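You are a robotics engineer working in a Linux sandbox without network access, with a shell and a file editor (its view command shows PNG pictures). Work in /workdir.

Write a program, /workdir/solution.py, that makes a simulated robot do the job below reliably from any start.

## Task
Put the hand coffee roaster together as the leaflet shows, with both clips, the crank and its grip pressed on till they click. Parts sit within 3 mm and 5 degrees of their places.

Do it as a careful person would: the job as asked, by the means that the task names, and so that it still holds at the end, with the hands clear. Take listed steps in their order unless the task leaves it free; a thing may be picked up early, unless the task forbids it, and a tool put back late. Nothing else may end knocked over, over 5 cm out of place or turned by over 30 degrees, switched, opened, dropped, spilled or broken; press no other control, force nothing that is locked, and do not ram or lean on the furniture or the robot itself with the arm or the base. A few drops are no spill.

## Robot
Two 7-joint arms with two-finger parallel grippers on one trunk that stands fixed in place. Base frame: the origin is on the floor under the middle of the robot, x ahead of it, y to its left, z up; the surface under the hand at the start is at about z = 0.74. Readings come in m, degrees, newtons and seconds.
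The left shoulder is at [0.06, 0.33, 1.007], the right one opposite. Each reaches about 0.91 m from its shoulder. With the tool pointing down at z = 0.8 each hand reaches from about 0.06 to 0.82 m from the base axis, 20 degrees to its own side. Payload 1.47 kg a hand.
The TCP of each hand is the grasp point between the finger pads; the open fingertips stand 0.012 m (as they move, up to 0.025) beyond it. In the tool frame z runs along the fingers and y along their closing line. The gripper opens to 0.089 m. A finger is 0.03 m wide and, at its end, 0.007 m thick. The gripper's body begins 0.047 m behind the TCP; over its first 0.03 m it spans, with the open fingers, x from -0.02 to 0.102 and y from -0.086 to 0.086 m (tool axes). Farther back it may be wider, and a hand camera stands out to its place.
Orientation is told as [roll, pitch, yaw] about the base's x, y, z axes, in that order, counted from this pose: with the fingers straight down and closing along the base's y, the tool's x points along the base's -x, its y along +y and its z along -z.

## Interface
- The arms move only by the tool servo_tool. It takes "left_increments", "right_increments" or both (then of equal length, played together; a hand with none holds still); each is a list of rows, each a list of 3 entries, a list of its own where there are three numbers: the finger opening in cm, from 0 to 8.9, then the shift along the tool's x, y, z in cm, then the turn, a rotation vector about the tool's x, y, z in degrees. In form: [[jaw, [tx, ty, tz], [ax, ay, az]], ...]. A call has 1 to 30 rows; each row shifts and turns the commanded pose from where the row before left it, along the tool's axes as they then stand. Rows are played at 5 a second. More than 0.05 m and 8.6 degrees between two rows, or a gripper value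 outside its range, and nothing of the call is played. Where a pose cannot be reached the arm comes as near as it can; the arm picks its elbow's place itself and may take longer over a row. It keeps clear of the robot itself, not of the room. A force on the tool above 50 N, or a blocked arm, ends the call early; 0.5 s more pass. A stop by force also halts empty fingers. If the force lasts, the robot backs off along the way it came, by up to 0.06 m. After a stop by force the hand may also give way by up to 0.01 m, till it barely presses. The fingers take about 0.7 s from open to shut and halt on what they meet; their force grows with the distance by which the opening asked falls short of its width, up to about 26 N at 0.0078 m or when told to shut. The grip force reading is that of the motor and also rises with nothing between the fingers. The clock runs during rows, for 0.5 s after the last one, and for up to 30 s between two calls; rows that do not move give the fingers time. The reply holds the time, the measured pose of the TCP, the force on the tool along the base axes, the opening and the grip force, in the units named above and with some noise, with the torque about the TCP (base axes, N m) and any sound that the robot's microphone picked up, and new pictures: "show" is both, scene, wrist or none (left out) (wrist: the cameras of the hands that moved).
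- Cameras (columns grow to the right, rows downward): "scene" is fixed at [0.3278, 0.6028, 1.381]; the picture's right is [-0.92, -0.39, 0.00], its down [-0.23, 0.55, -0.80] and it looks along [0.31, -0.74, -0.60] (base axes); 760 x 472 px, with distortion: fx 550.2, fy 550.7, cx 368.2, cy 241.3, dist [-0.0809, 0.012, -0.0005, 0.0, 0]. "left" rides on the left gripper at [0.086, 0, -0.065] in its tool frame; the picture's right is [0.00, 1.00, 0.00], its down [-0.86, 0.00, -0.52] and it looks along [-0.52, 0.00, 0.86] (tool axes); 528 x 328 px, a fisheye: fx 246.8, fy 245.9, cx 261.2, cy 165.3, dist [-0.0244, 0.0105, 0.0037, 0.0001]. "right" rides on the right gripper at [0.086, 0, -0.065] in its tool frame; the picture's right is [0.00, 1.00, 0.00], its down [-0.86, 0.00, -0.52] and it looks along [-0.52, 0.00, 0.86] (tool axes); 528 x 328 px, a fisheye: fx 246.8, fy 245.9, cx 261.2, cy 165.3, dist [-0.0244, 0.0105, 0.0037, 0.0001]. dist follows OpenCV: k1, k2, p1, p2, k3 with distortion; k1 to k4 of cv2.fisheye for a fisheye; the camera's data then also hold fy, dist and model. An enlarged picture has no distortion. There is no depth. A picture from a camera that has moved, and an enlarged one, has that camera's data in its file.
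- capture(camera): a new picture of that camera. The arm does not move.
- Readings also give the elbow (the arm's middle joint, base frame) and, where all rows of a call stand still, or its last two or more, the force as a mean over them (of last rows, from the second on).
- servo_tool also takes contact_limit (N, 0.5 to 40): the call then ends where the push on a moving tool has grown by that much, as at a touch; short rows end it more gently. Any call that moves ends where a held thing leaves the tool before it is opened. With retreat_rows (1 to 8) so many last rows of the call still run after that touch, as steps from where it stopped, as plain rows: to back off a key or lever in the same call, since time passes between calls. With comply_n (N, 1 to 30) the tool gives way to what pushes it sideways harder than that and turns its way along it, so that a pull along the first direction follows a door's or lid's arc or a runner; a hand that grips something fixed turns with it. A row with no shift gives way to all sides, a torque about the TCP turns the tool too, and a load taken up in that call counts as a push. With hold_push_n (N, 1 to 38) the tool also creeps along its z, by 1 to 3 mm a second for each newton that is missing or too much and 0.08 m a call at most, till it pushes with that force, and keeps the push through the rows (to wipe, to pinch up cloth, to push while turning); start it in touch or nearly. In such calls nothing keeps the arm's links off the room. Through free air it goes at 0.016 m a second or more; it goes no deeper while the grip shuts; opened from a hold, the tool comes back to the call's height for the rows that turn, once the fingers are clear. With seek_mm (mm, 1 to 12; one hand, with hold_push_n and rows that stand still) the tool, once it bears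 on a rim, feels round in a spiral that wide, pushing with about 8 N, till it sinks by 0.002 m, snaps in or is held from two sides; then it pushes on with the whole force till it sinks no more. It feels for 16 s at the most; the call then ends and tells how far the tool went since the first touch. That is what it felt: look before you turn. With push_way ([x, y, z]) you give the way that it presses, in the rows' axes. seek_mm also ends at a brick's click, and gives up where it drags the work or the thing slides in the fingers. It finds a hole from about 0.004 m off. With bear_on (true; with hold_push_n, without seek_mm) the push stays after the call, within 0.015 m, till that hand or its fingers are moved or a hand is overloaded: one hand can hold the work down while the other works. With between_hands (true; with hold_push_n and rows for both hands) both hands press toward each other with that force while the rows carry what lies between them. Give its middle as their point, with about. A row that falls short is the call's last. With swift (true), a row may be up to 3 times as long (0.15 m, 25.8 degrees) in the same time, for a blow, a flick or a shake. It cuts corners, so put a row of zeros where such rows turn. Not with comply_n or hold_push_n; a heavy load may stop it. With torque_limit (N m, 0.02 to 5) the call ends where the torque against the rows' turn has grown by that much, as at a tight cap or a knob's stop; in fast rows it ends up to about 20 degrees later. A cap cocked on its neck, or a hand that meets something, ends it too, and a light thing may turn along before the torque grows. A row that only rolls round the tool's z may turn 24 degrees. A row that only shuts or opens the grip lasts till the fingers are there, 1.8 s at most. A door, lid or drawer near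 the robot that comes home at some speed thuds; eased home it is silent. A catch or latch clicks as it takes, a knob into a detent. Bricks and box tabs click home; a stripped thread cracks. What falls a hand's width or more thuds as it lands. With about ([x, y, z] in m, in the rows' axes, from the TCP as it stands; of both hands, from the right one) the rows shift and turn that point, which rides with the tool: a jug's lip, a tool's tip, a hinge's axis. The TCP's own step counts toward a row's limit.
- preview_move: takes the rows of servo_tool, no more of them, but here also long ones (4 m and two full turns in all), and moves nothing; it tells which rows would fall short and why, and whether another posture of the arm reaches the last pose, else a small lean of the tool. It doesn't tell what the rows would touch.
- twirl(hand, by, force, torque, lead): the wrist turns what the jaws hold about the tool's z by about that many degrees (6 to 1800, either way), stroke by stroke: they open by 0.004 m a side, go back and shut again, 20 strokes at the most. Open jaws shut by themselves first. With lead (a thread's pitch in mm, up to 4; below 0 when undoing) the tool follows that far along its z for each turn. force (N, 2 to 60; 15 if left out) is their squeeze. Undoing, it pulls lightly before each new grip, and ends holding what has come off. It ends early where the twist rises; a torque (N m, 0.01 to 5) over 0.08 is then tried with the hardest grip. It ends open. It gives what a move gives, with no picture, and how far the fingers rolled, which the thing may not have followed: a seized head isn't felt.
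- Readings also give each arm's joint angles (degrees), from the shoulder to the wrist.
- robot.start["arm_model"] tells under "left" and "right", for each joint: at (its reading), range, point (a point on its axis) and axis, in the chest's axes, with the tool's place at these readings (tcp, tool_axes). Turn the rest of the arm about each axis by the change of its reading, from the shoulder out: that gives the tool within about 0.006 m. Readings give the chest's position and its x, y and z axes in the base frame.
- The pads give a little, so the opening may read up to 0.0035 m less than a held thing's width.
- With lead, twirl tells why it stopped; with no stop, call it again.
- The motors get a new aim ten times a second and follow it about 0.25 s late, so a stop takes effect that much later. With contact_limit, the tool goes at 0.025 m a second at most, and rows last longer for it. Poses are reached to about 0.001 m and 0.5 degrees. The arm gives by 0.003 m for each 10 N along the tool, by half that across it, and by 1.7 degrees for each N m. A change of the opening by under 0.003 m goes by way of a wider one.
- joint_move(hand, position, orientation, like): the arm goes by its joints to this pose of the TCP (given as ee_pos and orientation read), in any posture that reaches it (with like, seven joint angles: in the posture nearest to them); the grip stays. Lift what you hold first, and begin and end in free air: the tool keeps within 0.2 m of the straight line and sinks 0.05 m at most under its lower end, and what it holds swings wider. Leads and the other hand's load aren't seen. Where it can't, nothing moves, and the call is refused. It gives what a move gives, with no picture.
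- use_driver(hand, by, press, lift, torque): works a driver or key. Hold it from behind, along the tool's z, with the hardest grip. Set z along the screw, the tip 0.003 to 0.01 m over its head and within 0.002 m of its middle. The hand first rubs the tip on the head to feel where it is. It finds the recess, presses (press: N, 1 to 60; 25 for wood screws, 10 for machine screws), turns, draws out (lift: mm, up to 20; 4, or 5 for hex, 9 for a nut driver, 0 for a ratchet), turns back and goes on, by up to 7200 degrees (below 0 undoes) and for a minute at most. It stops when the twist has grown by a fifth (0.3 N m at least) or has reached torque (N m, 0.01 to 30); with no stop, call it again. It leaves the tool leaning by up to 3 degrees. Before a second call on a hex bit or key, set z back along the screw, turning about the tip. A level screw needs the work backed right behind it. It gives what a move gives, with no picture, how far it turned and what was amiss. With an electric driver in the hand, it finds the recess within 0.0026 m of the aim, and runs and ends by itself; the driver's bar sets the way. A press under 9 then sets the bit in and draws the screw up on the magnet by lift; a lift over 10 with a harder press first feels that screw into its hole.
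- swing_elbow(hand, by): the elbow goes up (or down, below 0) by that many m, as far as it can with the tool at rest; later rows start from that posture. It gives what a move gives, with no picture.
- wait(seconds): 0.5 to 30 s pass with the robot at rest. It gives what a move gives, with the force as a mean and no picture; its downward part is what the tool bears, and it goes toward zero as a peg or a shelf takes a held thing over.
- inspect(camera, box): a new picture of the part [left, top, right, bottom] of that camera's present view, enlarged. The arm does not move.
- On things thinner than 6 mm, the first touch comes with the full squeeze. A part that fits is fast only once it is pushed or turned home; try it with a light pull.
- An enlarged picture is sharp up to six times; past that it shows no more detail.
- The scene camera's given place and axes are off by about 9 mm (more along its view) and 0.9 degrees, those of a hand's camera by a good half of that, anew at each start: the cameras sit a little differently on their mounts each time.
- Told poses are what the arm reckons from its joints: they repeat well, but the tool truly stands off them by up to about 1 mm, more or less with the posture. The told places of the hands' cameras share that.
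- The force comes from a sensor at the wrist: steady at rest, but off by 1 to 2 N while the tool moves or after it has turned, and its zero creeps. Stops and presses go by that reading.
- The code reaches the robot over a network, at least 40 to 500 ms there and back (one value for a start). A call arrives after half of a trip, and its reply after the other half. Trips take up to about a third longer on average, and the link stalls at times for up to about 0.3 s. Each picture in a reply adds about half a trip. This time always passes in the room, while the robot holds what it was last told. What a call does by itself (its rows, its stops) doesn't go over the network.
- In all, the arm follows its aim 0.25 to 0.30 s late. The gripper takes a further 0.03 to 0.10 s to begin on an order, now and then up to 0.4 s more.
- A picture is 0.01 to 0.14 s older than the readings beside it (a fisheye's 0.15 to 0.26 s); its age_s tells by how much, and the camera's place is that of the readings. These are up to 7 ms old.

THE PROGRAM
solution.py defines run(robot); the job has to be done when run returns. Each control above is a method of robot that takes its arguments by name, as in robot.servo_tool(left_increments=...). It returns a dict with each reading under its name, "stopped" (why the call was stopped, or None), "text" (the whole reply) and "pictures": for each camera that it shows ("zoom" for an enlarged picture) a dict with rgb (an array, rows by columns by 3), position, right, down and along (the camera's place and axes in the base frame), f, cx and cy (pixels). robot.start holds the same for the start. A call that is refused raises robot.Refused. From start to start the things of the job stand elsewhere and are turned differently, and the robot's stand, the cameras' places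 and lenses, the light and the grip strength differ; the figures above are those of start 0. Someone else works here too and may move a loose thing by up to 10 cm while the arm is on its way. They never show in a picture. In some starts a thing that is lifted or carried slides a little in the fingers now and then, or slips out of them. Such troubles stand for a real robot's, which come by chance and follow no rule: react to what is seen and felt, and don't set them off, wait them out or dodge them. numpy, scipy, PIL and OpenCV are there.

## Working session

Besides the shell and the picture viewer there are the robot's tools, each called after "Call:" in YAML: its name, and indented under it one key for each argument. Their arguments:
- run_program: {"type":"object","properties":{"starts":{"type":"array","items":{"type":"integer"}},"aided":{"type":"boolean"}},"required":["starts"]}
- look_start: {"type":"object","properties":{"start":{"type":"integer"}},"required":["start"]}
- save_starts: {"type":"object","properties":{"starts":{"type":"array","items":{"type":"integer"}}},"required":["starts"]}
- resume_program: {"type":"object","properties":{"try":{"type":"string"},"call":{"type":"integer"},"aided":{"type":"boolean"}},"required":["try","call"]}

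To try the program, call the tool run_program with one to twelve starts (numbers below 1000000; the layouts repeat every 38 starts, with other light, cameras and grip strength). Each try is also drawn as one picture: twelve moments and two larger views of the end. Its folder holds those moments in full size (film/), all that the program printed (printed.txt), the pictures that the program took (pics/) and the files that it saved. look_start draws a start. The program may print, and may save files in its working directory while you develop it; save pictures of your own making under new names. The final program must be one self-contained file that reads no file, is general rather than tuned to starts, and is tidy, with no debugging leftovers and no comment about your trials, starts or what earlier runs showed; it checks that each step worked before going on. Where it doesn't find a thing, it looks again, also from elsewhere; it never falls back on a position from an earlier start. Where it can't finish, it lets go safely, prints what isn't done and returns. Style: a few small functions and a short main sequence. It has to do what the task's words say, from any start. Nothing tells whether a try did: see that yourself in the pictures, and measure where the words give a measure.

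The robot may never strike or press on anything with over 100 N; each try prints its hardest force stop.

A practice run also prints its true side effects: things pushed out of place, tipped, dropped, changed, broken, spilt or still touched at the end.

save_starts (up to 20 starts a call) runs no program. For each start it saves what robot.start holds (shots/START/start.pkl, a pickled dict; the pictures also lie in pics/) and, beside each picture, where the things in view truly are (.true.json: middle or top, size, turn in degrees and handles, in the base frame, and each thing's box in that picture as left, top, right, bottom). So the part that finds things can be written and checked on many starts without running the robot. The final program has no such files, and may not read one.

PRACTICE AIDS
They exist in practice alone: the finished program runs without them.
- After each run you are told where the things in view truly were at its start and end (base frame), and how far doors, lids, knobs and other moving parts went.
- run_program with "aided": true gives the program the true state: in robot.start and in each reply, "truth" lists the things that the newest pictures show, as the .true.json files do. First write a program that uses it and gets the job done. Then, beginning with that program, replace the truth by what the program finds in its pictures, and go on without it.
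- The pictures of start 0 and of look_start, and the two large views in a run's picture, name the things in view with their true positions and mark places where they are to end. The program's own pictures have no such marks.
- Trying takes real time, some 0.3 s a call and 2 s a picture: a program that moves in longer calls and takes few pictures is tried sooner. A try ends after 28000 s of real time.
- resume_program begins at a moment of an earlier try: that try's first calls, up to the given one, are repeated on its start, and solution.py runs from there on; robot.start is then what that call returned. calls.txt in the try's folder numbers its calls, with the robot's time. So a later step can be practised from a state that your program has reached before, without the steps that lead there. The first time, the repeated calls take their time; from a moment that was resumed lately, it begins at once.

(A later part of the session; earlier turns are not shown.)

```bash
cd /workdir && cat src/a_geom.py src/b_parts.py src/c_view.py
```

```text
"""Assembles the hand coffee roaster of the leaflet, guided by the two hand cameras.

Lengths are in millimetres and angles in degrees; poses are 4 x 4 matrices in the base frame.
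"""
from contextlib import suppress
from dataclasses import dataclass
from functools import lru_cache
from itertools import product
from operator import itemgetter

import cv2
import numpy as np
from numpy.linalg import inv, norm
from scipy.ndimage import maximum_filter, maximum_filter1d
from scipy.optimize import least_squares
from scipy.spatial import ConvexHull, KDTree
from scipy.spatial.distance import cdist
from scipy.spatial.transform import Rotation

TABLE = 740.0


class Trouble(Exception):
    """A step that did not work out."""


class Lost(Trouble):
    """A thing that is nowhere on the table."""


# ---------------------------------------------------------------- poses

def frame(origin=(0, 0, 0), axes=np.eye(3)):
    pose = np.eye(4)
    pose[:3, :3], pose[:3, 3] = axes, origin
    return pose


def shift(x=0.0, y=0.0, z=0.0):
    return frame((x, y, z))


def turn(x=0.0, y=0.0, z=0.0):
    """The pose that turns by this rotation vector."""
    return frame(axes=cv2.Rodrigues(np.radians([x, y, z], dtype=float))[0])


def nudge(six):
    return shift(*six[:3]) @ turn(*six[3:])


def nudges(sixes):
    poses = np.tile(np.eye(4), (len(sixes), 1, 1))
    poses[:, :3, :3], poses[:, :3, 3] = Rotation.from_rotvec(sixes[:, 3:], degrees=True).as_matrix(), sixes[:, :3]
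    return poses


def batches(items, size):
    return [items[k:k + size] for k in range(0, len(items), size)]


def offset(pose):
    """The six numbers that nudge() would need for this pose."""
    return np.r_[pose[:3, 3], Rotation.from_matrix(pose[:3, :3]).as_rotvec(degrees=True)]


def apply(pose, points):
    """The points as moved by a pose, or by each of a stack of poses."""
    origin = pose[:3, 3] if pose.ndim == 2 else pose[..., None, :3, 3]
    return np.asarray(points) @ pose[..., :3, :3].swapaxes(-1, -2) + origin


def heading(pose):
    return np.degrees(np.arctan2(pose[1, 0], pose[0, 0]))


def unit(vectors):
    return vectors / (norm(vectors, axis=-1, keepdims=True) + 1e-9)


def dot(a, b):
    return (a * b).sum(-1)


def angle(a, b):
    return np.degrees(np.arccos(np.clip(dot(a, b), -1, 1)))


def steps_between(a, b, pace):
    """Poses that lead straight from a to b, at most this far and 8 degrees apart."""
    six = offset(inv(a) @ b)
    count = int(max(norm(six[:3]) / pace, norm(six[3:]) / 8.3)) + 1
    return [a @ nudge(six * k / count) for k in range(1, count + 1)]


DOWN, first = turn(y=180), itemgetter(0)


# ---------------------------------------------------------------- solid models

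def hull_planes(hull):
    return hull.equations[np.unique(hull.equations.round(4), axis=0, return_index=True)[1]]


def hull_edges(hull):
    """Rows of: start, end, and the normals of the two faces that meet there."""
    normals = hull.equations[:, :3]
    return np.array([[*hull.points[np.delete(hull.simplices[a], k)], normals[a], normals[b]]
                     for a, around in enumerate(hull.neighbors) for k, b in enumerate(around)
                     if a < b and normals[a] @ normals[b] < 0.9999])


def span_inside(planes, starts, ways, margin):
    """Where the rays enter and leave a convex body that is grown by the margin."""
    room = margin - planes[:, 3] - starts @ planes[:, :3].T
    slope = ways @ planes[:, :3].T + 1e-12
    reach = room / slope
    return np.where(slope < 0, reach, 0).max(1), np.where(slope > 0, reach, np.inf).min(1)


class Solid:
    """The convex hull of some corners, less that of a hollow."""

    def __init__(self, corners, hollow=None):
        self.corners, self.hollow_corners = np.array(corners, float), hollow
        hulls = [ConvexHull(c) for c in (corners, hollow) if c is not None]
        self.planes, *self.hollows = [hull_planes(h) for h in hulls]
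        self.edges = np.concatenate([hull_edges(h) for h in hulls])

    def moved(self, pose):
        hollow = self.hollow_corners
        return Solid(apply(pose, self.corners), None if hollow is None else apply(pose, hollow))

    def hides(self, points, ways):
        enter, leave = span_inside(self.planes, points, ways, -0.15)
        hit = enter < np.minimum(leave, 1)
        for planes in self.hollows:
            opens, shuts = span_inside(planes, points, ways, 0.15)
            hit &= (opens > enter) | (shuts < leave)
        return hit

    def distance(self, points):
        outer, *inner = [(points @ p[:, :3].T + p[:, 3]).max(1) for p in (self.planes, *self.hollows)]
        return np.max([outer, *[-d for d in inner]], axis=0)

    def first_hit(self, starts, way):
        """How far each ray goes before it meets the solid."""
        enter, leave = span_inside(self.planes, starts, way, 0)
        for planes in self.hollows:
            opens, shuts = span_inside(planes, starts, way, 0.01)
            enter = np.where((opens <= enter) & (enter < shuts), shuts, enter)
        return np.where(enter < leave, enter, np.inf)


def box(xs, ys, zs):
    """A pair gives the two sides; a single number gives a width about zero."""
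    return Solid(list(product(*[(-s / 2, s / 2) if np.isscalar(s) else s for s in (xs, ys, zs)])))


def circles(*profile):
    angles = np.linspace(0, 2 * np.pi, 40, endpoint=False)
    return [(d / 2 * np.cos(a), d / 2 * np.sin(a), z) for d, z in profile for a in angles]


def disc(diameter, low, high, bore=None, floor=None):
    hollow = circles((bore, floor or low), (bore, high)) if bore else None
    return Solid(circles((diameter, low), (diameter, high)), hollow)


def lathed(*profile):
    """A convex round body, from (diameter, height) pairs."""
    return Solid(circles(*profile))


def plate(outline, thickness):
    return Solid([(x, y, z) for x, z in outline for y in (-thickness / 2, thickness / 2)])


def mirrored(*solids, x=False, y=False):
    signs = product((1, -1) if x else (1,), (1, -1) if y else (1,))
    return [s.moved(np.diag([a, b, 1.0, 1.0])) for a, b in signs for s in solids]


class Shape:
    """A union of solids, with points spread along its edges."""

    def __init__(self, *solids):
        self.solids = solids
        self.corners = np.concatenate([s.corners for s in solids])
        self.low, self.high = self.corners.min(0), self.corners.max(0)
        self.middle, self.radius = (self.low + self.high) / 2, norm(self.high - self.low) / 2
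        self.props = self.corners[np.unique((self.corners @ np.array(list(product((-1, -0.4, 0.4, 1), repeat=3))).T).argmax(0))]
        self.spacing, edges = np.sqrt(self.radius) / 5, np.concatenate([s.edges for s in solids])
        lengths = norm(edges[:, 1] - edges[:, 0], axis=1)
        ends = np.cumsum(lengths)
        marks = np.arange(0.2, ends[-1], self.spacing)
        k = np.searchsorted(ends, marks)
        self.tangents = (edges[k, 1] - edges[k, 0]) / lengths[k, None]
        self.points = edges[k, 1] - self.tangents * (ends[k] - marks)[:, None]
        self.normals = edges[k, 2:]
        self.sharp = (edges[k, 2] * edges[k, 3]).sum(1) < 0.85

    def hides(self, points, eye):
        return np.any([s.hides(points, eye - points) for s in self.solids], axis=0)

    def distance(self, points):
        return np.min([s.distance(points) for s in self.solids], axis=0)

    def outline(self, eye):
        """Points and tangents of the edges that an eye at this place sees."""
        facing = np.einsum('nij,nj->ni', self.normals, eye - self.points) > 0
        k = np.flatnonzero(self.sharp | (facing[:, 0] != facing[:, 1]))
        k = k[~self.hides(self.points[k], eye)]
        return self.points[k], self.tangents[k]

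    @lru_cache(4096)
    def sketch(self, *way):
        """A few points and tangents of the outline as it is seen from this way."""
        outline = np.array(self.outline(self.middle + 400 * unit(np.array(way))))
        return outline[:, np.linspace(0, outline.shape[1] - 1, 64).astype(int)]


@dataclass(eq=False)
class Thing:
    """A shape at a pose. origin: where it was last picked up. astray: how far it sits from its place on the base."""
    shape: Shape
    pose: np.ndarray
    holder: 'Thing' = None
    origin: np.ndarray = None
    astray: tuple = (0, 0, 0)

    @property
    def middle(self):
        return apply(self.pose, self.shape.middle)

    @property
    def corners(self):
        return apply(self.pose, self.shape.corners)

    @property
    def upright(self):
        return self.pose[2, 2] > 0.985

    def moved(self, motion):
        return Thing(self.shape, motion @ self.pose, self.holder)

    def hides(self, points, eye):
        near = norm(np.cross(unit(points - eye), self.middle - eye), axis=1) < self.shape.radius
        if near.any():
            near[near] = self.shape.hides(apply(inv(self.pose), points[near]), apply(inv(self.pose), eye))
        return near


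def outlines(things, eye, others=()):
    """Points and tangents of the things' edges that the eye sees past the others."""
    found = []
    for thing in things:
        points, tangents = thing.shape.outline(apply(inv(thing.pose), eye))
        points, tangents = apply(thing.pose, points), tangents @ thing.pose[:3, :3].T
        seen = np.ones(len(points), bool)
        for other in {*things, *others} - {thing}:
            seen[seen] = ~other.hides(points[seen], eye)
        found.append(np.hstack([points, tangents])[seen])
    return np.hsplit(np.concatenate(found), 2)


# ---------------------------------------------------------------- the kit

# Colours: by how much, at least and at most, a part is warmer (red over blue) than the table around it.
ANY, NEUTRAL, WARM = (-9, 9), (0.06, 0.35), (0.25, 9)


class Part(Shape):
    """A kind of part.

    turns: in how many turns about its z it is the same. pinches: where the fingers can take it, as
    (a pose whose y is the closing line, width). load: the (part, pose) pairs that it holds at first.
    flips: other motions after which its model is the same.
    """

    def __init__(self, name, colour, turns, pinches, solids, load=(), flips=()):
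        super().__init__(*solids)
        self.name, self.colour, self.pinches, self.load, self.flips = name, colour, pinches, load, [np.eye(4), *flips]
        self.round = turns > 2
        self.symmetries = np.array([turn(z=360 * k / turns) for k in range(turns)])

    @lru_cache
    def laden(self, *load):
        """This part and the (part, place) pairs that it holds, as one part; places as the six numbers of nudge()."""
        solids = [solid.moved(nudge(place)) for part, place in load for solid in part.solids]
        return Part(self.name, self.colour, 1, [], [*self.solids, *solids]) if load else self


ROUND, ACROSS, OUTWARD, ENDWISE = 24, turn(z=90), turn(y=90), turn(x=90)
BASE = Part('base', ANY, 1, [(shift(z=18), 82.2)],
            [box(158.6, 93, (0.5, 10)),
             *mirrored(box((52.7, 57.3), 82.2, (10, 27.4)), box((66.5, 70.9), 82.2, (10, 27.4)), x=True),
             *mirrored(box((57.3, 66.5), (36.6, 41.1), (10, 27.4)), x=True, y=True),
             *mirrored(box(105.4, (30.1, 33.4), (10, 21.6)), box(105.4, (37.4, 41.1), (10, 21.6)), y=True)])
PAN = Part('chaff pan', ANY, 2, [(shift(z=19), 58), (shift(50, 0, 19) @ ACROSS, 2.5)],
           [Solid(box(102.2, 57.6, (0, 22)).corners, box(97.2, 52.6, (4, 22)).corners), disc(51.4, 4, 9.8, bore=47.6)])
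CUP = Part('burner cup', WARM, ROUND, [(shift(z=25), 44)], [disc(44, 0, 28, bore=38, floor=3)])
WICK = Part('wick', NEUTRAL, ROUND, [(shift(z=14), 32.8)], [lathed((30.6, 0), (32.8, 2.4), (32.8, 17))])
RING = Part('flame ring', NEUTRAL, ROUND, [(shift(z=12), 43.8)],
            [disc(34.5, 0, 6, bore=25), disc(43.8, 6, 14, bore=25)])
LID = Part('snuffer lid', WARM, ROUND, [(shift(z=18.5), 15.9), (shift(z=7.5), 29.8)],
           [disc(22.6, 0, 6), disc(29.8, 6, 9), disc(11.2, 9, 12), disc(15.9, 12, 20.8)])
STAND = Part('stand', WARM, 2, [(shift(z=109), 8), (shift(z=105) @ ACROSS, 43.6), (shift(z=32) @ ACROSS, 72)],
             [plate([(-36, 0), (36, 0), (36, 40.4), (21.8, 88), (-21.8, 88), (-36, 40.4)], 8),
              *mirrored(box((10.4, 21.8), 8, (88, 112)), x=True)])
SHIELD = Part('wind shield', WARM, 2, [(shift(z=49), 3), (shift(34, 0, 25.8) @ ENDWISE, 51.6)],
              [box(104, 3, (0, 51.6)), *[disc(5.8, -1.5, 1.5).moved(shift(x, 0, 25.8) @ ENDWISE) for x in range(-40, 41, 16)]],
              flips=[shift(z=51.6) @ turn(x=180)])
BEARING = Part('bearing block', WARM, 2, [(shift(z=12.5), 15), (shift(z=12.5) @ ACROSS, 29.6)],
               [box(20, 14.8, (0, 4.5)),
                *mirrored(plate([(4.9, 4.5), (10, 4.5), (10, 15.1), (6, 15.1), (4.9, 11.1)], 14.8), x=True),
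                *mirrored(box((10, 14.6), (4.8, 7.4), (0, 15.1)), x=True, y=True)])
DRUM = Part('drum', ANY, 1, [(turn(x=roll), 56) for roll in (0, -15, 15, -30, 30)],
            [s.moved(turn(y=90)) for s in (disc(56, -48, 48), disc(16, -53, 53), disc(7.8, -73, 72.5),
                                           disc(13, 72.5, 78.7), lathed((6.8, 78.7), (6.8, 90), (4.2, 92)))],
            flips=[turn(x=roll) for roll in range(360)])
CLIP = Part('clip', NEUTRAL, 2, [(shift(z=15) @ ACROSS, 44), (shift(z=15), 15.7)],
            [box(43.6, 15.5, (8.9, 17.8)),
             *mirrored(plate([(4.5, 8.9), (7.75, 8.9), (7.75, 1.6), (5.6, 0), (4.5, 1.6)], 43.6).moved(ACROSS), y=True)])
CRANK = Part('crank', NEUTRAL, 1, [(shift(z=11), 20), (shift(z=11) @ ACROSS, 20), (shift(17.6, 0, 3) @ ACROSS, 55)],
             [disc(19.8, 0, 13.5, bore=7.6), box((9, 45.2), 13.1, (0, 6.2)),
              lathed((7, 6.2), (7, 24.5), (5, 26.3)).moved(shift(38))])
GRIP = Part('grip', WARM, ROUND, [(shift(z=30), 22), (shift(z=14), 22)],
            [disc(17, 0, 8.2), lathed((17, 8.2), (22, 12), (22, 32.6), (15, 36.5))])
RACK = Part('rack', WARM, 1, [],
            [box(110, (-69, 72), (0, 6)),
             *[box(110, ys, (6, 20)) for ys in ((-69, -59), (-55, -21), (-17, 14.5), (23.5, 52.5), (61.5, 72))]],
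            load=[(part, shift(0, y, 6)) for part, y in ((SHIELD, -57), (SHIELD, -19), (STAND, 19), (STAND, 57))])
CRADLE = Part('cradle', ANY, 1, [], mirrored(box(88, (21, 30), (0, 12)), y=True), load=[(DRUM, shift(z=33))])
KIT = (BASE, RACK, CRADLE, PAN, CUP, WICK, RING, LID, GRIP, CRANK, BEARING, BEARING, CLIP, CLIP)


# ---------------------------------------------------------------- the gripper

def rounded(half_width, far, corner, ys):
    arc = np.radians(np.linspace(0, 90, 6))
    return Solid([(side * (half_width - corner + corner * np.cos(a)), y, z + way * corner * np.sin(a))
                  for side in (1, -1) for way, z in ((1, far - corner), (-1, corner - 39.4))
                  for a in arc for y in ys])


FINGER = Shape(rounded(14.65, -2.05, 3, (0, 2.08)), rounded(15.2, 0, 4, (2.08, 7.23)))
KNUCKLE = Shape(Solid([(x, y, z) for x in (-12, 12) for y, z in ((7, -14), (15, -40), (42, -58), (2, -58))]))
PALM = Shape(box(46, 110, (-150, -47)))
MOUNT = frame((86, 0, -65), Rotation.from_matrix([[0, -.8563, -.5165], [1, 0, 0], [0, -.5165, .8563]]).as_matrix())


def fingertip(gap):
    """How far the fingertips stand beyond the TCP at this opening."""
    return np.sqrt(55 ** 2 - (gap / 2 - 8.9) ** 2) - 28.6


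def limbs(tool, gap):
    """The two fingers, their knuckles and the palm."""
    sides = [tool @ turn(z=side) @ shift(0, gap / 2, fingertip(gap)) for side in (0, 180)]
    return [*[Thing(shape, side) for shape in (FINGER, KNUCKLE) for side in sides], Thing(PALM, tool)]


def lattice(xs, ys, zs, step):
    """Points on the faces of a box."""
    ticks = [np.linspace(low, high, int((high - low) / step) + 2) for low, high in (xs, ys, zs)]
    points = np.array(list(product(*ticks)))
    return points[((points == points.min(0)) | (points == points.max(0))).any(1)]


@lru_cache
def gripper(width, opening):
    """Points on the hand, in its own frame, that bound it while it shuts from this opening to this width."""
    finger = np.r_[lattice((-15.2, 15.2), (0, 1), (-39, 0), 5), lattice((-15.2, 15.2), (0, 1), (-58, -46), 8)]
    outside = opening / 2 + np.interp(finger[:, 2], (-58, -39, -14, 0), (42, 16, 7.3, 7.3))
    finger[:, 1] = width / 2 + finger[:, 1] * (outside - width / 2)
    finger[:, 2] += fingertip(width)
    links = max(opening / 2 + 44, 60)
    return np.concatenate([finger, finger * (1, -1, 1),
                           lattice((-23, 23), (-links, links), (-77, -45), 12),
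                           lattice((58, 107), (-28, 28), (-92, -44), 10),
                           lattice((-40, 60), (-62, 62), (-150, -77), 20),
                           lattice((-50, 50), (-50, 50), (-290, -150), 26)]).astype(np.float32)


# ---------------------------------------------------------------- pictures

def sample(image, pixels):
    grid = pixels.astype(np.float32).reshape(-1, 2)
    rows = np.pad(grid, ((0, -len(grid) % 512), (0, 0))).reshape(-1, 512, 2)
    values = cv2.remap(image, rows, None, cv2.INTER_LINEAR)
    return values.reshape(-1, image.shape[2])[:len(grid)].reshape(*pixels.shape[:-1], -1)


def told_camera(picture):
    axes = np.array([picture['right'], picture['down'], picture['along']]).T
    return frame(1000 * np.array(picture['position']), Rotation.from_matrix(axes).as_matrix())


class View:
    """An enlarged picture of a hand's camera, with that camera's pose."""

    def __init__(self, picture, gap, correction):
        self.picture, self.f, self.centre = picture, picture['f'], np.array([picture['cx'], picture['cy']])
        self.size, self.limbs = picture['rgb'].shape[:2], limbs(told_camera(picture) @ inv(MOUNT), gap)
        self.correct(correction)

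    @property
    def tone(self):
        return cv2.LUT(self.picture['rgb'], np.log(np.arange(256, dtype=np.float32) + 25))

    @property
    def warmth(self):
        return cv2.transform(self.tone, np.array([(1.0, 0, -1)]))

    def correct(self, correction):
        self.camera, self.drift = told_camera(self.picture) @ correction, np.eye(4)
        self.eye = self.camera[:3, 3]

    def anchor(self, motion):
        """Moves the camera so that things which it showed as moved by this motion are in their places."""
        self.camera, self.drift = inv(motion) @ self.camera, inv(motion) @ self.drift
        self.eye = self.camera[:3, 3]

    def pixels(self, points):
        seen = (points - self.eye) @ self.camera[:3, :3]
        return self.f * seen[..., :2] / seen[..., 2:] + self.centre

    def shows(self, pixels, border=4):
        return ((pixels > border) & (pixels < np.array(self.size[::-1]) - 1 - border)).all(-1)

    def scale(self, point):
        """Pixels to a millimetre at this point."""
        return self.f / ((point - self.eye) @ self.camera[:3, 2])

    def trace(self, points, tangents):
        """Pixels of edge points and the edges' normals in the picture."""
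        pixels = self.pixels(points)
        along = self.pixels(points + 0.1 * tangents) - pixels
        return pixels, unit(along[..., ::-1] * (1, -1))

    def edges(self, things, others=()):
        """Points and tangents of the things' edges, as far as the picture shows them."""
        points, tangents = outlines(things, self.eye, [*others, *self.limbs])
        shown = self.shows(self.pixels(points))
        return points[shown], tangents[shown]

    def mask(self, things):
        """An image that is one where these things are."""
        mask = np.zeros(self.size, np.uint8)
        for corners in (apply(thing.pose, solid.corners) for thing in things for solid in thing.shape.solids):
            if ((corners - self.eye) @ self.camera[:3, 2]).min() > 5:
                cv2.fillConvexPoly(mask, cv2.convexHull(self.pixels(corners).round().astype(np.int32)), 1)
        return mask

    @lru_cache(10)
    def slopes(self, blur):
        return slope_products(self.tone, blur)

    def contrast(self, pixels, normals, blur):
        return across(sample(self.slopes(blur), pixels), normals[..., 0], normals[..., 1])


def slope_products(tone, blur):
    smooth = cv2.GaussianBlur(tone, (0, 0), blur)
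    slopes = [cv2.Sobel(smooth, -1, *order) * blur / 8 for order in ((1, 0), (0, 1))]
    return np.dstack([cv2.transform(slopes[a] * slopes[b], np.full((1, 3), 1 / 3)) for a, b in ((0, 0), (0, 1), (1, 1))])


def across(products, nx, ny):
    """How strongly the colour changes along this normal, less how strongly it does square to it."""
    xx, xy, yy = np.moveaxis(products, -1, 0)
    power = np.maximum(xx * (nx * nx) + xy * (2 * nx * ny) + yy * (ny * ny), 0)
    return np.maximum(np.sqrt(power) - np.sqrt(np.maximum(xx + yy - power, 0)), 0)


def saturate(contrast):
    return contrast ** 2 / (contrast ** 2 + 0.02 ** 2)


def nearest_edges(view, pixels, normals, reach):
    """For each point: the step along its normal to the likeliest edge, and that edge's weight."""
    steps = np.linspace(-2.5, 2.5, 2 * int(5 * reach) + 1) * reach
    profile = view.contrast(pixels[:, None] + normals[:, None] * steps[:, None], normals[:, None], 1.0)
    before, here, after = profile[:, :-2], profile[:, 1:-1], profile[:, 2:]
    merit = saturate(here) * (here >= before) * (here > after) * np.exp(-0.5 * (steps[1:-1] / reach) ** 2)
    k = np.arange(len(pixels)), merit.argmax(1)
    fine = 0.5 * (after[k] - before[k]) / np.maximum(2 * here[k] - before[k] - after[k], 1e-6)
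    return steps[k[1] + 1] + fine.clip(-0.5, 0.5) * (steps[1] - steps[0]), merit[k]


def fit_edges(shots, motion, freedom, reaches=(4, 3, 2, 2, 1.5, 1.2)):
    """The numbers x for which motion(x, view) lays the outlines onto the edges in the views.

    shots holds (view, points, tangents); freedom tells how far each number is likely to stray
    from zero. Also gives the support: the share of the outlines that the pictures bear out.
    """
    freedom = np.array(freedom, float)
    x, steps = np.zeros(len(freedom)), np.diag(freedom) * 1e-3
    for reach in reaches:
        matrix, pull, merits = np.eye(len(x)), -x / np.maximum(freedom, 1e-9), []
        for view, points, tangents in shots:
            pose = motion(x, view)
            pixels, normals = view.trace(apply(pose, points), tangents @ pose[:3, :3].T)
            miss, merit = nearest_edges(view, pixels, normals, reach)
            slopes = 1e3 * np.array([dot(view.pixels(apply(motion(x + s, view), points)) - pixels, normals)
                                     for s in steps])
            weighted = slopes * merit / (3 * reach) ** 2
            matrix, pull = matrix + weighted @ slopes.T, pull + weighted @ miss
            merits.append(merit)
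        x += np.linalg.solve(matrix, pull) * freedom
    return x, np.concatenate(merits).mean()


def best_trial(shots, pivot, spread, steps):
    """Tries motions about the pivot on a grid, and gives the one that puts most outline on edges."""
    radius = max(norm(points - points.mean(0), axis=1).max() for _, points, _ in shots)
    steps = [*steps] + [np.degrees(steps[0] / radius)] * 3
    grid = np.array(list(product(*[np.linspace(-s, s, 2 * int(np.ceil(s / d)) + 1) for s, d in zip(spread, steps)])))
    trials, score = pivot @ nudges(grid) @ inv(pivot), 0
    for view, points, tangents in shots:
        k = np.linspace(0, len(points) - 1, min(len(points), 200)).astype(int)
        blur = max(1.0, round(0.5 * steps[0] * view.scale(points.mean(0))))
        traces = (view.trace(apply(some, points[k]), tangents[k] @ some[:, :3, :3].swapaxes(1, 2)) for some in batches(trials, 200))
        score = score + np.concatenate([saturate(view.contrast(*trace, blur) / 2).mean(1) for trace in traces])
    return trials[np.argmax(score * (1 + 0.08 / (1 + ((3 * grid / np.maximum(spread, 1e-9)) ** 2).sum(1))))]


def register(views, things, others, spread, freedom, pivot=None):
    """The motion that takes these things to where the views show them, and its support.

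    spread bounds the search and freedom the fit after it, as nudges of the pivot.
    """
    pivot = shift(*things[0].middle) if pivot is None else pivot
    facing = [view for view in views if view.shows(view.pixels(things[0].corners)).any()]
    shots = [shot for shot in ((view, *view.edges(things, others)) for view in facing) if len(shot[1]) > 30]
    if not shots:
        return np.eye(4), 0.0
    rough = best_trial(shots, pivot, spread, [max(spread[:3]) / 8 + 0.2] * 3)
    x, support = fit_edges(shots, lambda x, _: rough @ pivot @ nudge(x) @ inv(pivot), freedom)
    return rough @ pivot @ nudge(x) @ inv(pivot), support


def distance_to(mask):
    return cv2.distanceTransform(1 - mask, cv2.DIST_L2, 3)


def likeness(view, thing, others):
    """How well the view bears out the thing, by its outline, by the lack of other edges and by its colour; and a weight."""
    pixels, normals = view.trace(*view.edges([thing], others))
    if len(pixels) < 30:
        return 0.0, 0
    body, drawn, scale = view.mask([thing]), np.zeros(view.warmth.shape, np.uint8), view.scale(thing.middle)
    outside, inside = distance_to(body) / scale, distance_to(1 - body) / scale
    drawn[tuple(pixels.round().astype(int).T[::-1])] = 1
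    clear, stray = view.mask([*others, *view.limbs]) == 0, distance_to(drawn) > max(2.5, scale)
    power = np.minimum(view.slopes(1.0)[..., ::2].sum(-1), 0.004) * (outside < 5) * (inside < 3)
    explained = power[~stray].sum() / power[~stray | clear].sum()
    own, around = [view.warmth[clear & zone] for zone in (inside > 1, (outside > 2) & (outside < 8))]
    (low, high), colour = thing.shape.colour, 1.0
    if min(len(own), len(around)) > 30 and thing.holder is None:
        colour = np.interp(np.median(own) - np.median(around), (low - 0.6 * abs(low), low, high, high + 0.1), (0, 1, 1, 0))
    return nearest_edges(view, pixels, normals, 1.2)[1].mean() * np.sqrt(explained) * colour, len(pixels)
```

```bash
cd /workdir && cat src/e_hand.py src/g_look.py
```

```text
# ---------------------------------------------------------------- the arms

WIDE = 88.9


class Hand:
    """An arm. taken: the held thing's pose in the hand when it was picked up. grasp: that pose as last seen."""

    def __init__(self, robot, side):
        self.robot, self.side, self.reply = robot, side, robot.start
        self.sign = 1 if side == 'left' else -1
        self.opening, self.correction, self.matches = WIDE, np.eye(4), []
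        self.held, self.width, self.taken, self.grasp, self.clicked = None, 0, None, None, False

    @property
    def pose(self):
        axes = Rotation.from_euler('xyz', self.reply[f'{self.side}_orientation'], degrees=True).as_matrix()
        return frame(1000 * np.array(self.reply[f'{self.side}_ee_pos']), axes) @ DOWN

    @property
    def gap(self):
        return 1000 * self.reply[f'{self.side}_finger_gap']

    @property
    def force(self):
        return np.array(self.reply[f'{self.side}_ft_force'])

    @property
    def twisted(self):
        return abs(self.reply[f'{self.side}_joint angles'][2]) > 35

    def ask(self, control, **arguments):
        try:
            return getattr(self.robot, control)(**arguments)
        except self.robot.Refused as refusal:
            raise Trouble(f'refused: {refusal}') from None

    def posture(self, poses):
        """With the elbow up: the stretch from shoulder to wrist, the wrist's bend, and the last joint's spin."""
        axis = poses[..., :3, 2]
        wrist = flange = poses[..., :3, 3] - 247 * axis - (60, 330 * self.sign, 1007)
        for _ in range(5):
            stretch = norm(wrist, axis=-1)
            elbow = np.arccos(np.clip((stretch ** 2 + 351 ** 2 - 298 ** 2) / (2 * 351 * stretch), -1, 1))
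            slope = (np.arcsin(wrist[..., 2] / stretch) - elbow - np.radians(12.7))[..., None]
            forearm = unit(wrist * (1, 1, 0)) * np.cos(slope) + np.sin(slope) * (0, 0, 1)
            side = unit(forearm - axis * dot(forearm, axis)[..., None])
            wrist = flange - 76 * side
        bend = angle(forearm, axis) * np.sign(dot(side, unit(wrist * (1, 1, 0))) + 0.5)
        return stretch, bend, np.degrees(np.arctan2(dot(side, poses[..., :3, 1]), dot(side, poses[..., :3, 0])))

    def strain(self, poses):
        """What it costs to hold these poses; infinite where the arm cannot."""
        stretch, bend, spin = self.posture(poses)
        able = (stretch > 230) & (stretch < 636) & (bend > 14) & (bend < 150) & (abs(spin) < 163)
        able &= poses[..., 1, 3] * self.sign > -180
        return np.where(able, ((stretch - 440) / 190) ** 4 + (spin / 160) ** 6 + (18 / bend) ** 4, np.inf)

    def bones(self, pose):
        """Points along the middle of the hand and the forearm."""
        flange = apply(pose, (0, 0, -247))
        elbow = (flange + (60, 330 * self.sign, 1007)) / 2 + (0, 0, 200)
        return np.r_[np.linspace(apply(pose, (0, 0, -90)), flange, 5), np.linspace(flange, elbow, 8)]

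    def spun(self, pose, spin):
        return pose @ turn(z=self.posture(pose)[2] - spin)

    def play(self, poses, rests=0, **options):
        """Sends the hand through the poses, one to a row; tells whether nothing stopped it."""
        steps = [offset(inv(a) @ b) for a, b in zip([self.pose, *poses], poses)] + [np.zeros(6)] * rests
        rows = [[self.opening / 10, (step[:3] / 10).tolist(), step[3:].tolist()] for step in steps]
        for some in batches(rows, 30):
            self.reply = self.ask('servo_tool', **{f'{self.side}_increments': some}, **options)
            self.clicked |= 'snap' in self.reply['text']
            if self.reply['stopped']:
                return False
        return True

    def move(self, *goals, pace=42, rests=1, **options):
        poses = [p for a, b in zip([self.pose, *goals], goals) for p in steps_between(a, b, pace)]
        return self.play(poses, rests, **options)

    def set_opening(self, opening):
        self.opening = min(opening, WIDE)
        self.play([], rests=2)

    def unfold(self, pose):
        """Goes to the pose by the joints, into the posture with the elbow up."""
        x, y = pose[:2, 3] - (60, 330 * self.sign)
        like = [-self.sign * np.degrees(np.arctan2(y, x)), -20, 0, 140, 0, 60, self.sign * self.posture(pose)[2]]
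        angles = Rotation.from_matrix((pose @ DOWN)[:3, :3]).as_euler('xyz', degrees=True)
        self.reply = self.ask('joint_move', hand=self.side, position=(pose[:3, 3] / 1000).tolist(),
                              orientation=angles.tolist(), like=[float(a) for a in like])

    def look(self, point, radius):
        """An enlarged picture of what lies within this radius of the point."""
        lens = self.robot.start['pictures'][self.side]
        ray = apply(inv(self.pose @ MOUNT), point)
        centre = lens['f'] * np.arctan2(norm(ray[:2]), ray[2]) * unit(ray[:2]) + (lens['cx'], lens['cy'])
        half = np.clip(lens['f'] * np.arctan2(radius, norm(ray)), 44, 150)
        centre = np.clip(centre, half, np.array(lens['rgb'].shape[1::-1]) - half)
        reply = self.ask('inspect', camera=self.side, box=np.r_[centre - half, centre + half].astype(int).tolist())
        return View(reply['pictures']['zoom'], self.gap, self.correction)


class Bench:
    """The two hands, and all that is known of the table. mounting: whether what is held is held right for its seat."""

    def __init__(self, robot):
        self.hands = [Hand(robot, side) for side in ('left', 'right')]
        self.things, self.base, self.located, self.mounting = [], None, None, False
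        self.ground, self.table = np.full(CELLS[::-1], TABLE + 1.5, np.float32), None

    @property
    def clicked(self):
        return any(hand.clicked for hand in self.hands)

    def other(self, hand):
        return self.hands[hand is self.hands[0]]

    def one(self, part):
        return next(thing for thing in self.things if thing.shape is part)

    def family(self, thing):
        """The thing with all that it holds."""
        return [thing, *[other for other in self.things if other.holder is thing]]

    def whole(self, thing):
        """The shape of the thing with all that it holds."""
        return thing.shape.laden(*[(held.shape, tuple(offset(inv(thing.pose) @ held.pose).round(2)))
                                   for held in self.family(thing)[1:]])

    def rest(self, things):
        return [other for other in self.things if other not in things]

    def carry(self, thing, pose):
        """Notes that the thing has this pose, and that what it holds has gone along."""
        motion = pose @ inv(thing.pose)
        for member in self.family(thing):
            member.pose = motion @ member.pose

    def heights(self, without):
        heights = self.ground.copy()
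        for thing in self.rest(without):
            for solid in thing.shape.solids:
                (left, near), (right, far) = [cells_at(f(apply(thing.pose, solid.corners), 0)) for f in (np.min, np.max)]
                cells = np.s_[near:far + 1, left:right + 1]
                starts = apply(inv(thing.pose), np.c_[XS[cells].ravel(), YS[cells].ravel(), np.full(XS[cells].size, 2e3)])
                tops = 2e3 - solid.first_hit(starts, -thing.pose[2:3, :3])
                heights[cells] = np.maximum(heights[cells], tops.reshape(XS[cells].shape))
        return heights


def widened(heights, margin):
    return cv2.dilate(heights, cv2.getStructuringElement(cv2.MORPH_ELLIPSE, (2 * int(margin / CELL) + 1,) * 2))


def route(bench, hand, goal):
    """Poses on the way to the goal, raised over all that stands in between; the last joint keeps off its stop."""
    start, held = hand.pose, [hand.held] if hand.held else []
    spins, way = hand.posture(np.array([start, goal]))[2], goal[:3, 3] - start[:3, 3]
    swing = unit(np.cross(start[:3, 2], goal[:3, 2])) * angle(start[:3, 2], goal[:3, 2])
    count = int(max(norm(way) / 36, np.hypot(norm(swing), spins[1] - spins[0]) / 7)) + 2
    poses = np.array([hand.spun(shift(*start[:3, 3] + s * way) @ turn(*s * swing) @ frame(axes=start[:3, :3]),
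                                spins[0] + s * (spins[1] - spins[0])) for s in np.linspace(0, 1, count)])
    points = np.concatenate([gripper(0, WIDE)[::3], *[apply(hand.grasp, t.shape.points[::5]) for t in held]])
    points = apply(poses, points)
    heights = np.maximum(widened(bench.heights(held), 20), TABLE + 25)
    lifts = np.maximum((value_under(points, heights) + 18 - points[..., 2]).max(1), 0)
    poses[:, 2, 3] += maximum_filter1d(lifts, 3)
    return [*poses, goal]


def travel(bench, hand, goal):
    hand.move(*route(bench, hand, goal), pace=48, rests=2)
    check_hold(hand)
    if norm(offset(inv(goal) @ hand.pose)) > 4 and not hand.reply['stopped']:
        hand.move(goal, rests=2)
    if norm(offset(inv(goal) @ hand.pose)) > 4:
        raise Trouble(f'the {hand.side} hand does not get to its place')


def check_hold(hand):
    """Notes where the thing in the hand is, if there is one."""
    if thing := hand.held:
        thing.pose = hand.pose @ hand.grasp
        if hand.gap < 1:
            hand.held = None
            raise Trouble(f'the {thing.shape.name} has slipped out of the fingers')


def park(bench, hand):
    """Takes the hand out of the other's way, and its elbow back up."""
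    place = shift(310, 420 * hand.sign, 1000) @ DOWN
    place = hand.spun(place, np.clip(hand.posture(hand.pose)[2], -120, 120))
    if norm(hand.pose[:3, 3] - place[:3, 3]) > 20:
        hand.move(*route(bench, hand, place), pace=48)
        check_hold(hand)
    for pose in (place, hand.spun(shift(420, 380 * hand.sign, 1000) @ DOWN, 0)):
        if hand.twisted or norm(offset(inv(place) @ hand.pose)) > 20:
            with suppress(Trouble):
                hand.unfold(pose)
    if hand.pose[1, 3] * hand.sign < 330:
        raise Trouble(f'the {hand.side} hand does not get out of the way')


BEARINGS = np.array([turn(z=yaw) @ turn(y=pitch) @ DOWN @ shift(*-MOUNT[:3, 3])
                     for pitch in (0, 15, 30, 45) for yaw in range(0, 360, 10)])


def vantages(bench, hand, eyes, target):
    """For those of these eyes that the hand's camera can get to: the handiest pose with the target in view, and its cost."""
    heights, found = widened(bench.heights([]), 25), []
    for eye in eyes:
        poses = shift(*eye) @ BEARINGS
        aside = angle((poses @ MOUNT)[:, :3, 2], unit(np.subtract(target, eye)))
        costs = hand.strain(poses) + np.where(aside < 35, (aside / 18) ** 2, np.inf) + 8 * (1 + poses[:, 2, 2])
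        costs += abs(hand.posture(poses)[2] - hand.posture(hand.pose)[2]) / 200
        points = apply(poses[costs.argmin()], gripper(0, WIDE)[::3])
        if costs.min() < np.inf and (points[:, 2] > value_under(points, heights) + 25).all():
            found.append((poses[costs.argmin()], costs.min()))
    return found


def is_clear(hand, pose, other):
    return cdist(hand.bones(pose), other.bones(other.pose)).min() > 210


def tour(bench, hand, eyes, target, radius):
    """Views of the target from those of these eyes that the hand gets to."""
    poses, views = [pose for pose, _ in vantages(bench, hand, eyes, target)], []
    for pose in sorted(poses, key=lambda pose: hand.posture(pose)[2], reverse=bool(hand.posture(hand.pose)[2] > 0)):
        park(bench, bench.other(hand))
        if is_clear(hand, pose, bench.other(hand)):
            with suppress(Trouble):
                hand.opening = WIDE
                travel(bench, hand, pose)
                views.append(hand.look(target, radius))
    return views


# ---------------------------------------------------------------- getting to know the table

SURE, LIKELY, GOOD, FAINT = 0.52, 0.42, 0.36, 0.2


def fit_fingers(views, depth):
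    """The support, the camera's correction and the matched points for a fit to the fingers that begins at this depth."""
    for view in views:
        view.correct(shift(z=depth))
    camera, shots = views[0].camera, [(view, *view.edges(view.limbs[:2])) for view in views]
    rough = best_trial(shots, camera, (15, 15, 0, 0, 0, 0), (0.9, 0.9, 1))
    x, support = fit_edges(shots, lambda x, _: rough @ camera @ nudge(x) @ inv(camera), (3, 3, 3, 0.4, 0.4, 0.4),
                           (8, 6, 4, 3, 2, 1.5, 1.5))
    motion = rough @ camera @ nudge(x) @ inv(camera)
    matches = [(view, points[::4], view.pixels(apply(motion, points[::4]))) for view, points, _ in shots]
    return support, shift(z=depth) @ inv(camera) @ inv(motion) @ camera, matches


def calibrate_on_fingers(hand):
    """Finds how the camera sits on its mount from the look of the fingers."""
    views = []
    for opening, radius in ((40, 36), (WIDE, 62)):
        hand.set_opening(opening)
        views.append(hand.look(apply(hand.pose, (0, 0, fingertip(opening) - 14)), radius))
    _, hand.correction, hand.matches = max((fit_fingers(views, depth) for depth in range(-24, 25, 3)), key=first)


def calibrate_on_base(bench, hand):
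    """Refines the camera's mount, and the base's pose, from views of the base's four sides."""
    base, matches = bench.base, []
    eyes = apply(base.pose, [(0, -135, 225), (110, 0, 225), (0, 135, 225), (-110, 0, 225)])
    for view in (views := tour(bench, hand, eyes, base.middle, 105)):
        motion, support = register([view], [base], bench.things, (7, 7, 0, 0, 0, 2), (3, 3, 3, 0.5, 0.5, 1))
        points = view.edges([base], bench.things)[0][::8]
        if support > 0.35:
            matches.append((view, points, view.pixels(apply(motion, points))))
    if len(matches) < max(2, len(views) - 1):
        raise Trouble('the base is not where it was')

    def misses(x):
        errors = [x / (5, 5, 5, 0.6, 0.6, 0.6, 5, 5, 0.5, 3)]
        for seen, pose in ((hand.matches, np.eye(4)), (matches, base.pose @ shift(*x[6:9]) @ turn(z=x[9]) @ inv(base.pose))):
            for view, points, pixels in seen:
                view.correct(hand.correction @ nudge(x[:6]))
                errors.append((view.pixels(apply(pose, points)) - pixels).ravel() * 2 / np.sqrt(len(points)))
        return np.concatenate(errors)

    x = least_squares(misses, np.zeros(10), loss='soft_l1', f_scale=0.3).x
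    hand.correction, base.pose = hand.correction @ nudge(x[:6]), level(base.pose @ shift(*x[6:9]) @ turn(z=x[9]))
    return views


def overlook(bench, hand, x, y, spin):
    """A wide view of the table about this point."""
    pose = hand.spun(shift(x, y, 1050) @ DOWN, spin)
    for _ in range(2):
        pose = hand.spun(shift(*(x, y) + 70 * pose[:2, 0], 1050) @ DOWN, spin)
    while np.isinf(hand.strain(pose)):
        pose = hand.spun(shift(*pose[:2, 3] + 20 * unit((400, 200 * hand.sign) - pose[:2, 3]), 1050) @ DOWN, spin)
    travel(bench, hand, pose)
    return hand.look(apply(pose, (-70, 0, 310)), 185)


def survey(bench, spin):
    views = []
    for hand in bench.hands:
        park(bench, bench.other(hand))
        for x, y in ((430, 280), (690, 280), (690, 80), (430, 80)):
            with suppress(Trouble):
                views.append(overlook(bench, hand, x, y * hand.sign, -spin * hand.sign))
    return views


def look_around(bench, point, radius):
    """Views of the point from about three sides, by the nearer of the empty hands and if need be by the other."""
    middle, views = np.array([min(point[0], 700), point[1], TABLE]), []
    for hand in sorted(bench.hands, key=lambda hand: -hand.sign * point[1]):
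        eyes = [middle + apply(turn(z=yaw), (110, 0, 280)) for yaw in (70, 180, 290)]
        eyes = [eye for eye in eyes if all(norm(eye - view.eye) > 60 for view in views)]
        views += [] if hand.held else tour(bench, hand, eyes, point, radius)
    return views


def find(bench, thing, views, poses):
    """The score and pose with which the views show the thing standing on the table, looking closer if in doubt."""
    shape, others = bench.whole(thing), bench.rest(bench.family(thing))
    sighted = sightings(views, shape, poses, others, bench.table & (distances(others) > 6))
    found = sorted((appraise(views, Thing(shape, pose), others) for pose in sighted[:int(1 + 200 / shape.radius)]),
                   key=first, reverse=True)
    if found and found[0][0] < SURE:
        rivals, found = [Thing(shape, pose) for score, pose in found[:4] if score > max(0.8 * found[0][0], FAINT)], []
        while rivals:
            point = rivals[0].middle
            close = look_around(bench, point, shape.radius + 35)
            found += [appraise(close, rival, others) for rival in rivals if norm(rival.middle - point) < 20]
            rivals = [rival for rival in rivals if norm(rival.middle - point) >= 20]
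    return max(found, key=first, default=(0, None))


def take_stock(bench):
    """Finds all parts of the kit, looking again from other sides while one is missing."""
    views, missing = [], list(KIT)
    for spin, least in ((160, GOOD), (90, 0.3), (-90, FAINT)):
        views += survey(bench, spin)
        bench.ground, bench.table = surroundings(views, bench.things)
        for part in list(missing):
            thing, known = Thing(part, np.eye(4)), bench.things
            bench.things = [*known, thing, *[Thing(held, pose, thing) for held, pose in part.load]]
            score, pose = find(bench, thing, views, turned(bench.whole(thing), np.eye(4)))
            if score > least:
                bench.carry(thing, pose)
                missing.remove(part)
            else:
                bench.things = known
        if not missing:
            break
    else:
        raise Trouble('not found: ' + ', '.join(part.name for part in missing))
    bench.base, drum = bench.one(BASE), bench.one(DRUM)
    bench.ground, bench.table = surroundings(views, bench.things)
    views = look_around(bench, drum.middle, 110)
    drum.pose = appraise(views, drum, bench.things, 8)[1]
    drum.pose = max((drum.pose, drum.pose @ turn(z=180)), key=lambda pose: has_shaft(views, pose))


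def confirm(bench, view, thing):
    """Corrects the pose of a thing that is to be picked up, and of its holder, from a close view."""
    root, just_located = thing.holder or thing, bench.located
    score, pose = appraise([view], Thing(bench.whole(root), root.pose), bench.rest(bench.family(root)), 3 if just_located is root else 8)
    bench.located = None
    if score > FAINT:
        bench.carry(root, pose)
    elif just_located is not root:
        raise Trouble(f'the {thing.shape.name} is not where it was')


def find_again(bench, thing, views):
    """The score and pose with which the views show a thing that still stands upright."""
    shape = bench.whole(thing)
    found = appraise(views, Thing(shape, thing.pose), bench.rest(bench.family(thing)), 8)
    poses = turned(shape, np.eye(4))
    poses = poses[poses[:, :3, 0] @ thing.pose[:3, 0] > 0] if thing is bench.base else poses
    return found if found[0] > LIKELY else max(found, find(bench, thing, views, poses), key=first)


def find_fallen(bench, thing, views, centre, guesses):
    """The score and pose with which close views show the thing in any attitude, at the likeliest places of these views."""
    shape, others, heights, found = thing.shape, bench.rest([thing]), bench.heights([thing]), [(0, None)]
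    guessed = [appraise(views, Thing(shape, guess), others, 8) for guess in guesses]
    poses = [*[pose for score, pose in sorted(guessed, key=first, reverse=True) if score > GOOD],
             *hunt(views, shape, others, heights, bench.table, centre, 70)]
    places = apply(np.array(poses), shape.middle[None])[:, 0]
    for place in places[~np.tril(cdist(places, places) < 15 + shape.radius / 3, -1).any(1)][:3]:
        if max(found, key=first)[0] < LIKELY and (close := look_around(bench, place, shape.radius + 35)):
            near = [pose for _, pose in guessed if norm(apply(pose, shape.middle) - place) < 25]
            found.append(recognise(close, shape, others, hunt(close, shape, others, heights, bench.table, place, 10), near))
    return max(found, key=first)


def locate(bench, thing, guesses=()):
    """Finds a thing again that has been moved or has fallen: round where it was, and then ever farther off."""
    can_fall = thing.shape.pinches and thing is not bench.base
    guesses, found = [guess for guess in (thing.pose, thing.origin, *guesses) if guess is not None], [(0, None)]
    centres = sorted(product((390, 540, 690), range(-320, 321, 160)), key=lambda centre: norm(thing.middle[:2] - centre))
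    for tries, centre in enumerate([thing.middle[:2], *centres]):
        centre, least = np.r_[centre, TABLE + 20], max(GOOD - 0.02 * tries, 0.25)
        views = look_around(bench, centre, 150)
        if views and (thing.origin is None or not can_fall):
            found.append(find_again(bench, thing, views))
        if views and can_fall and max(found, key=first)[0] < LIKELY:
            found.append(find_fallen(bench, thing, views, centre, guesses))
        score, pose = max(found, key=first)
        if score > least:
            bench.located = thing
            return bench.carry(thing, pose)
    raise Lost(f'the {thing.shape.name} is lost')
```

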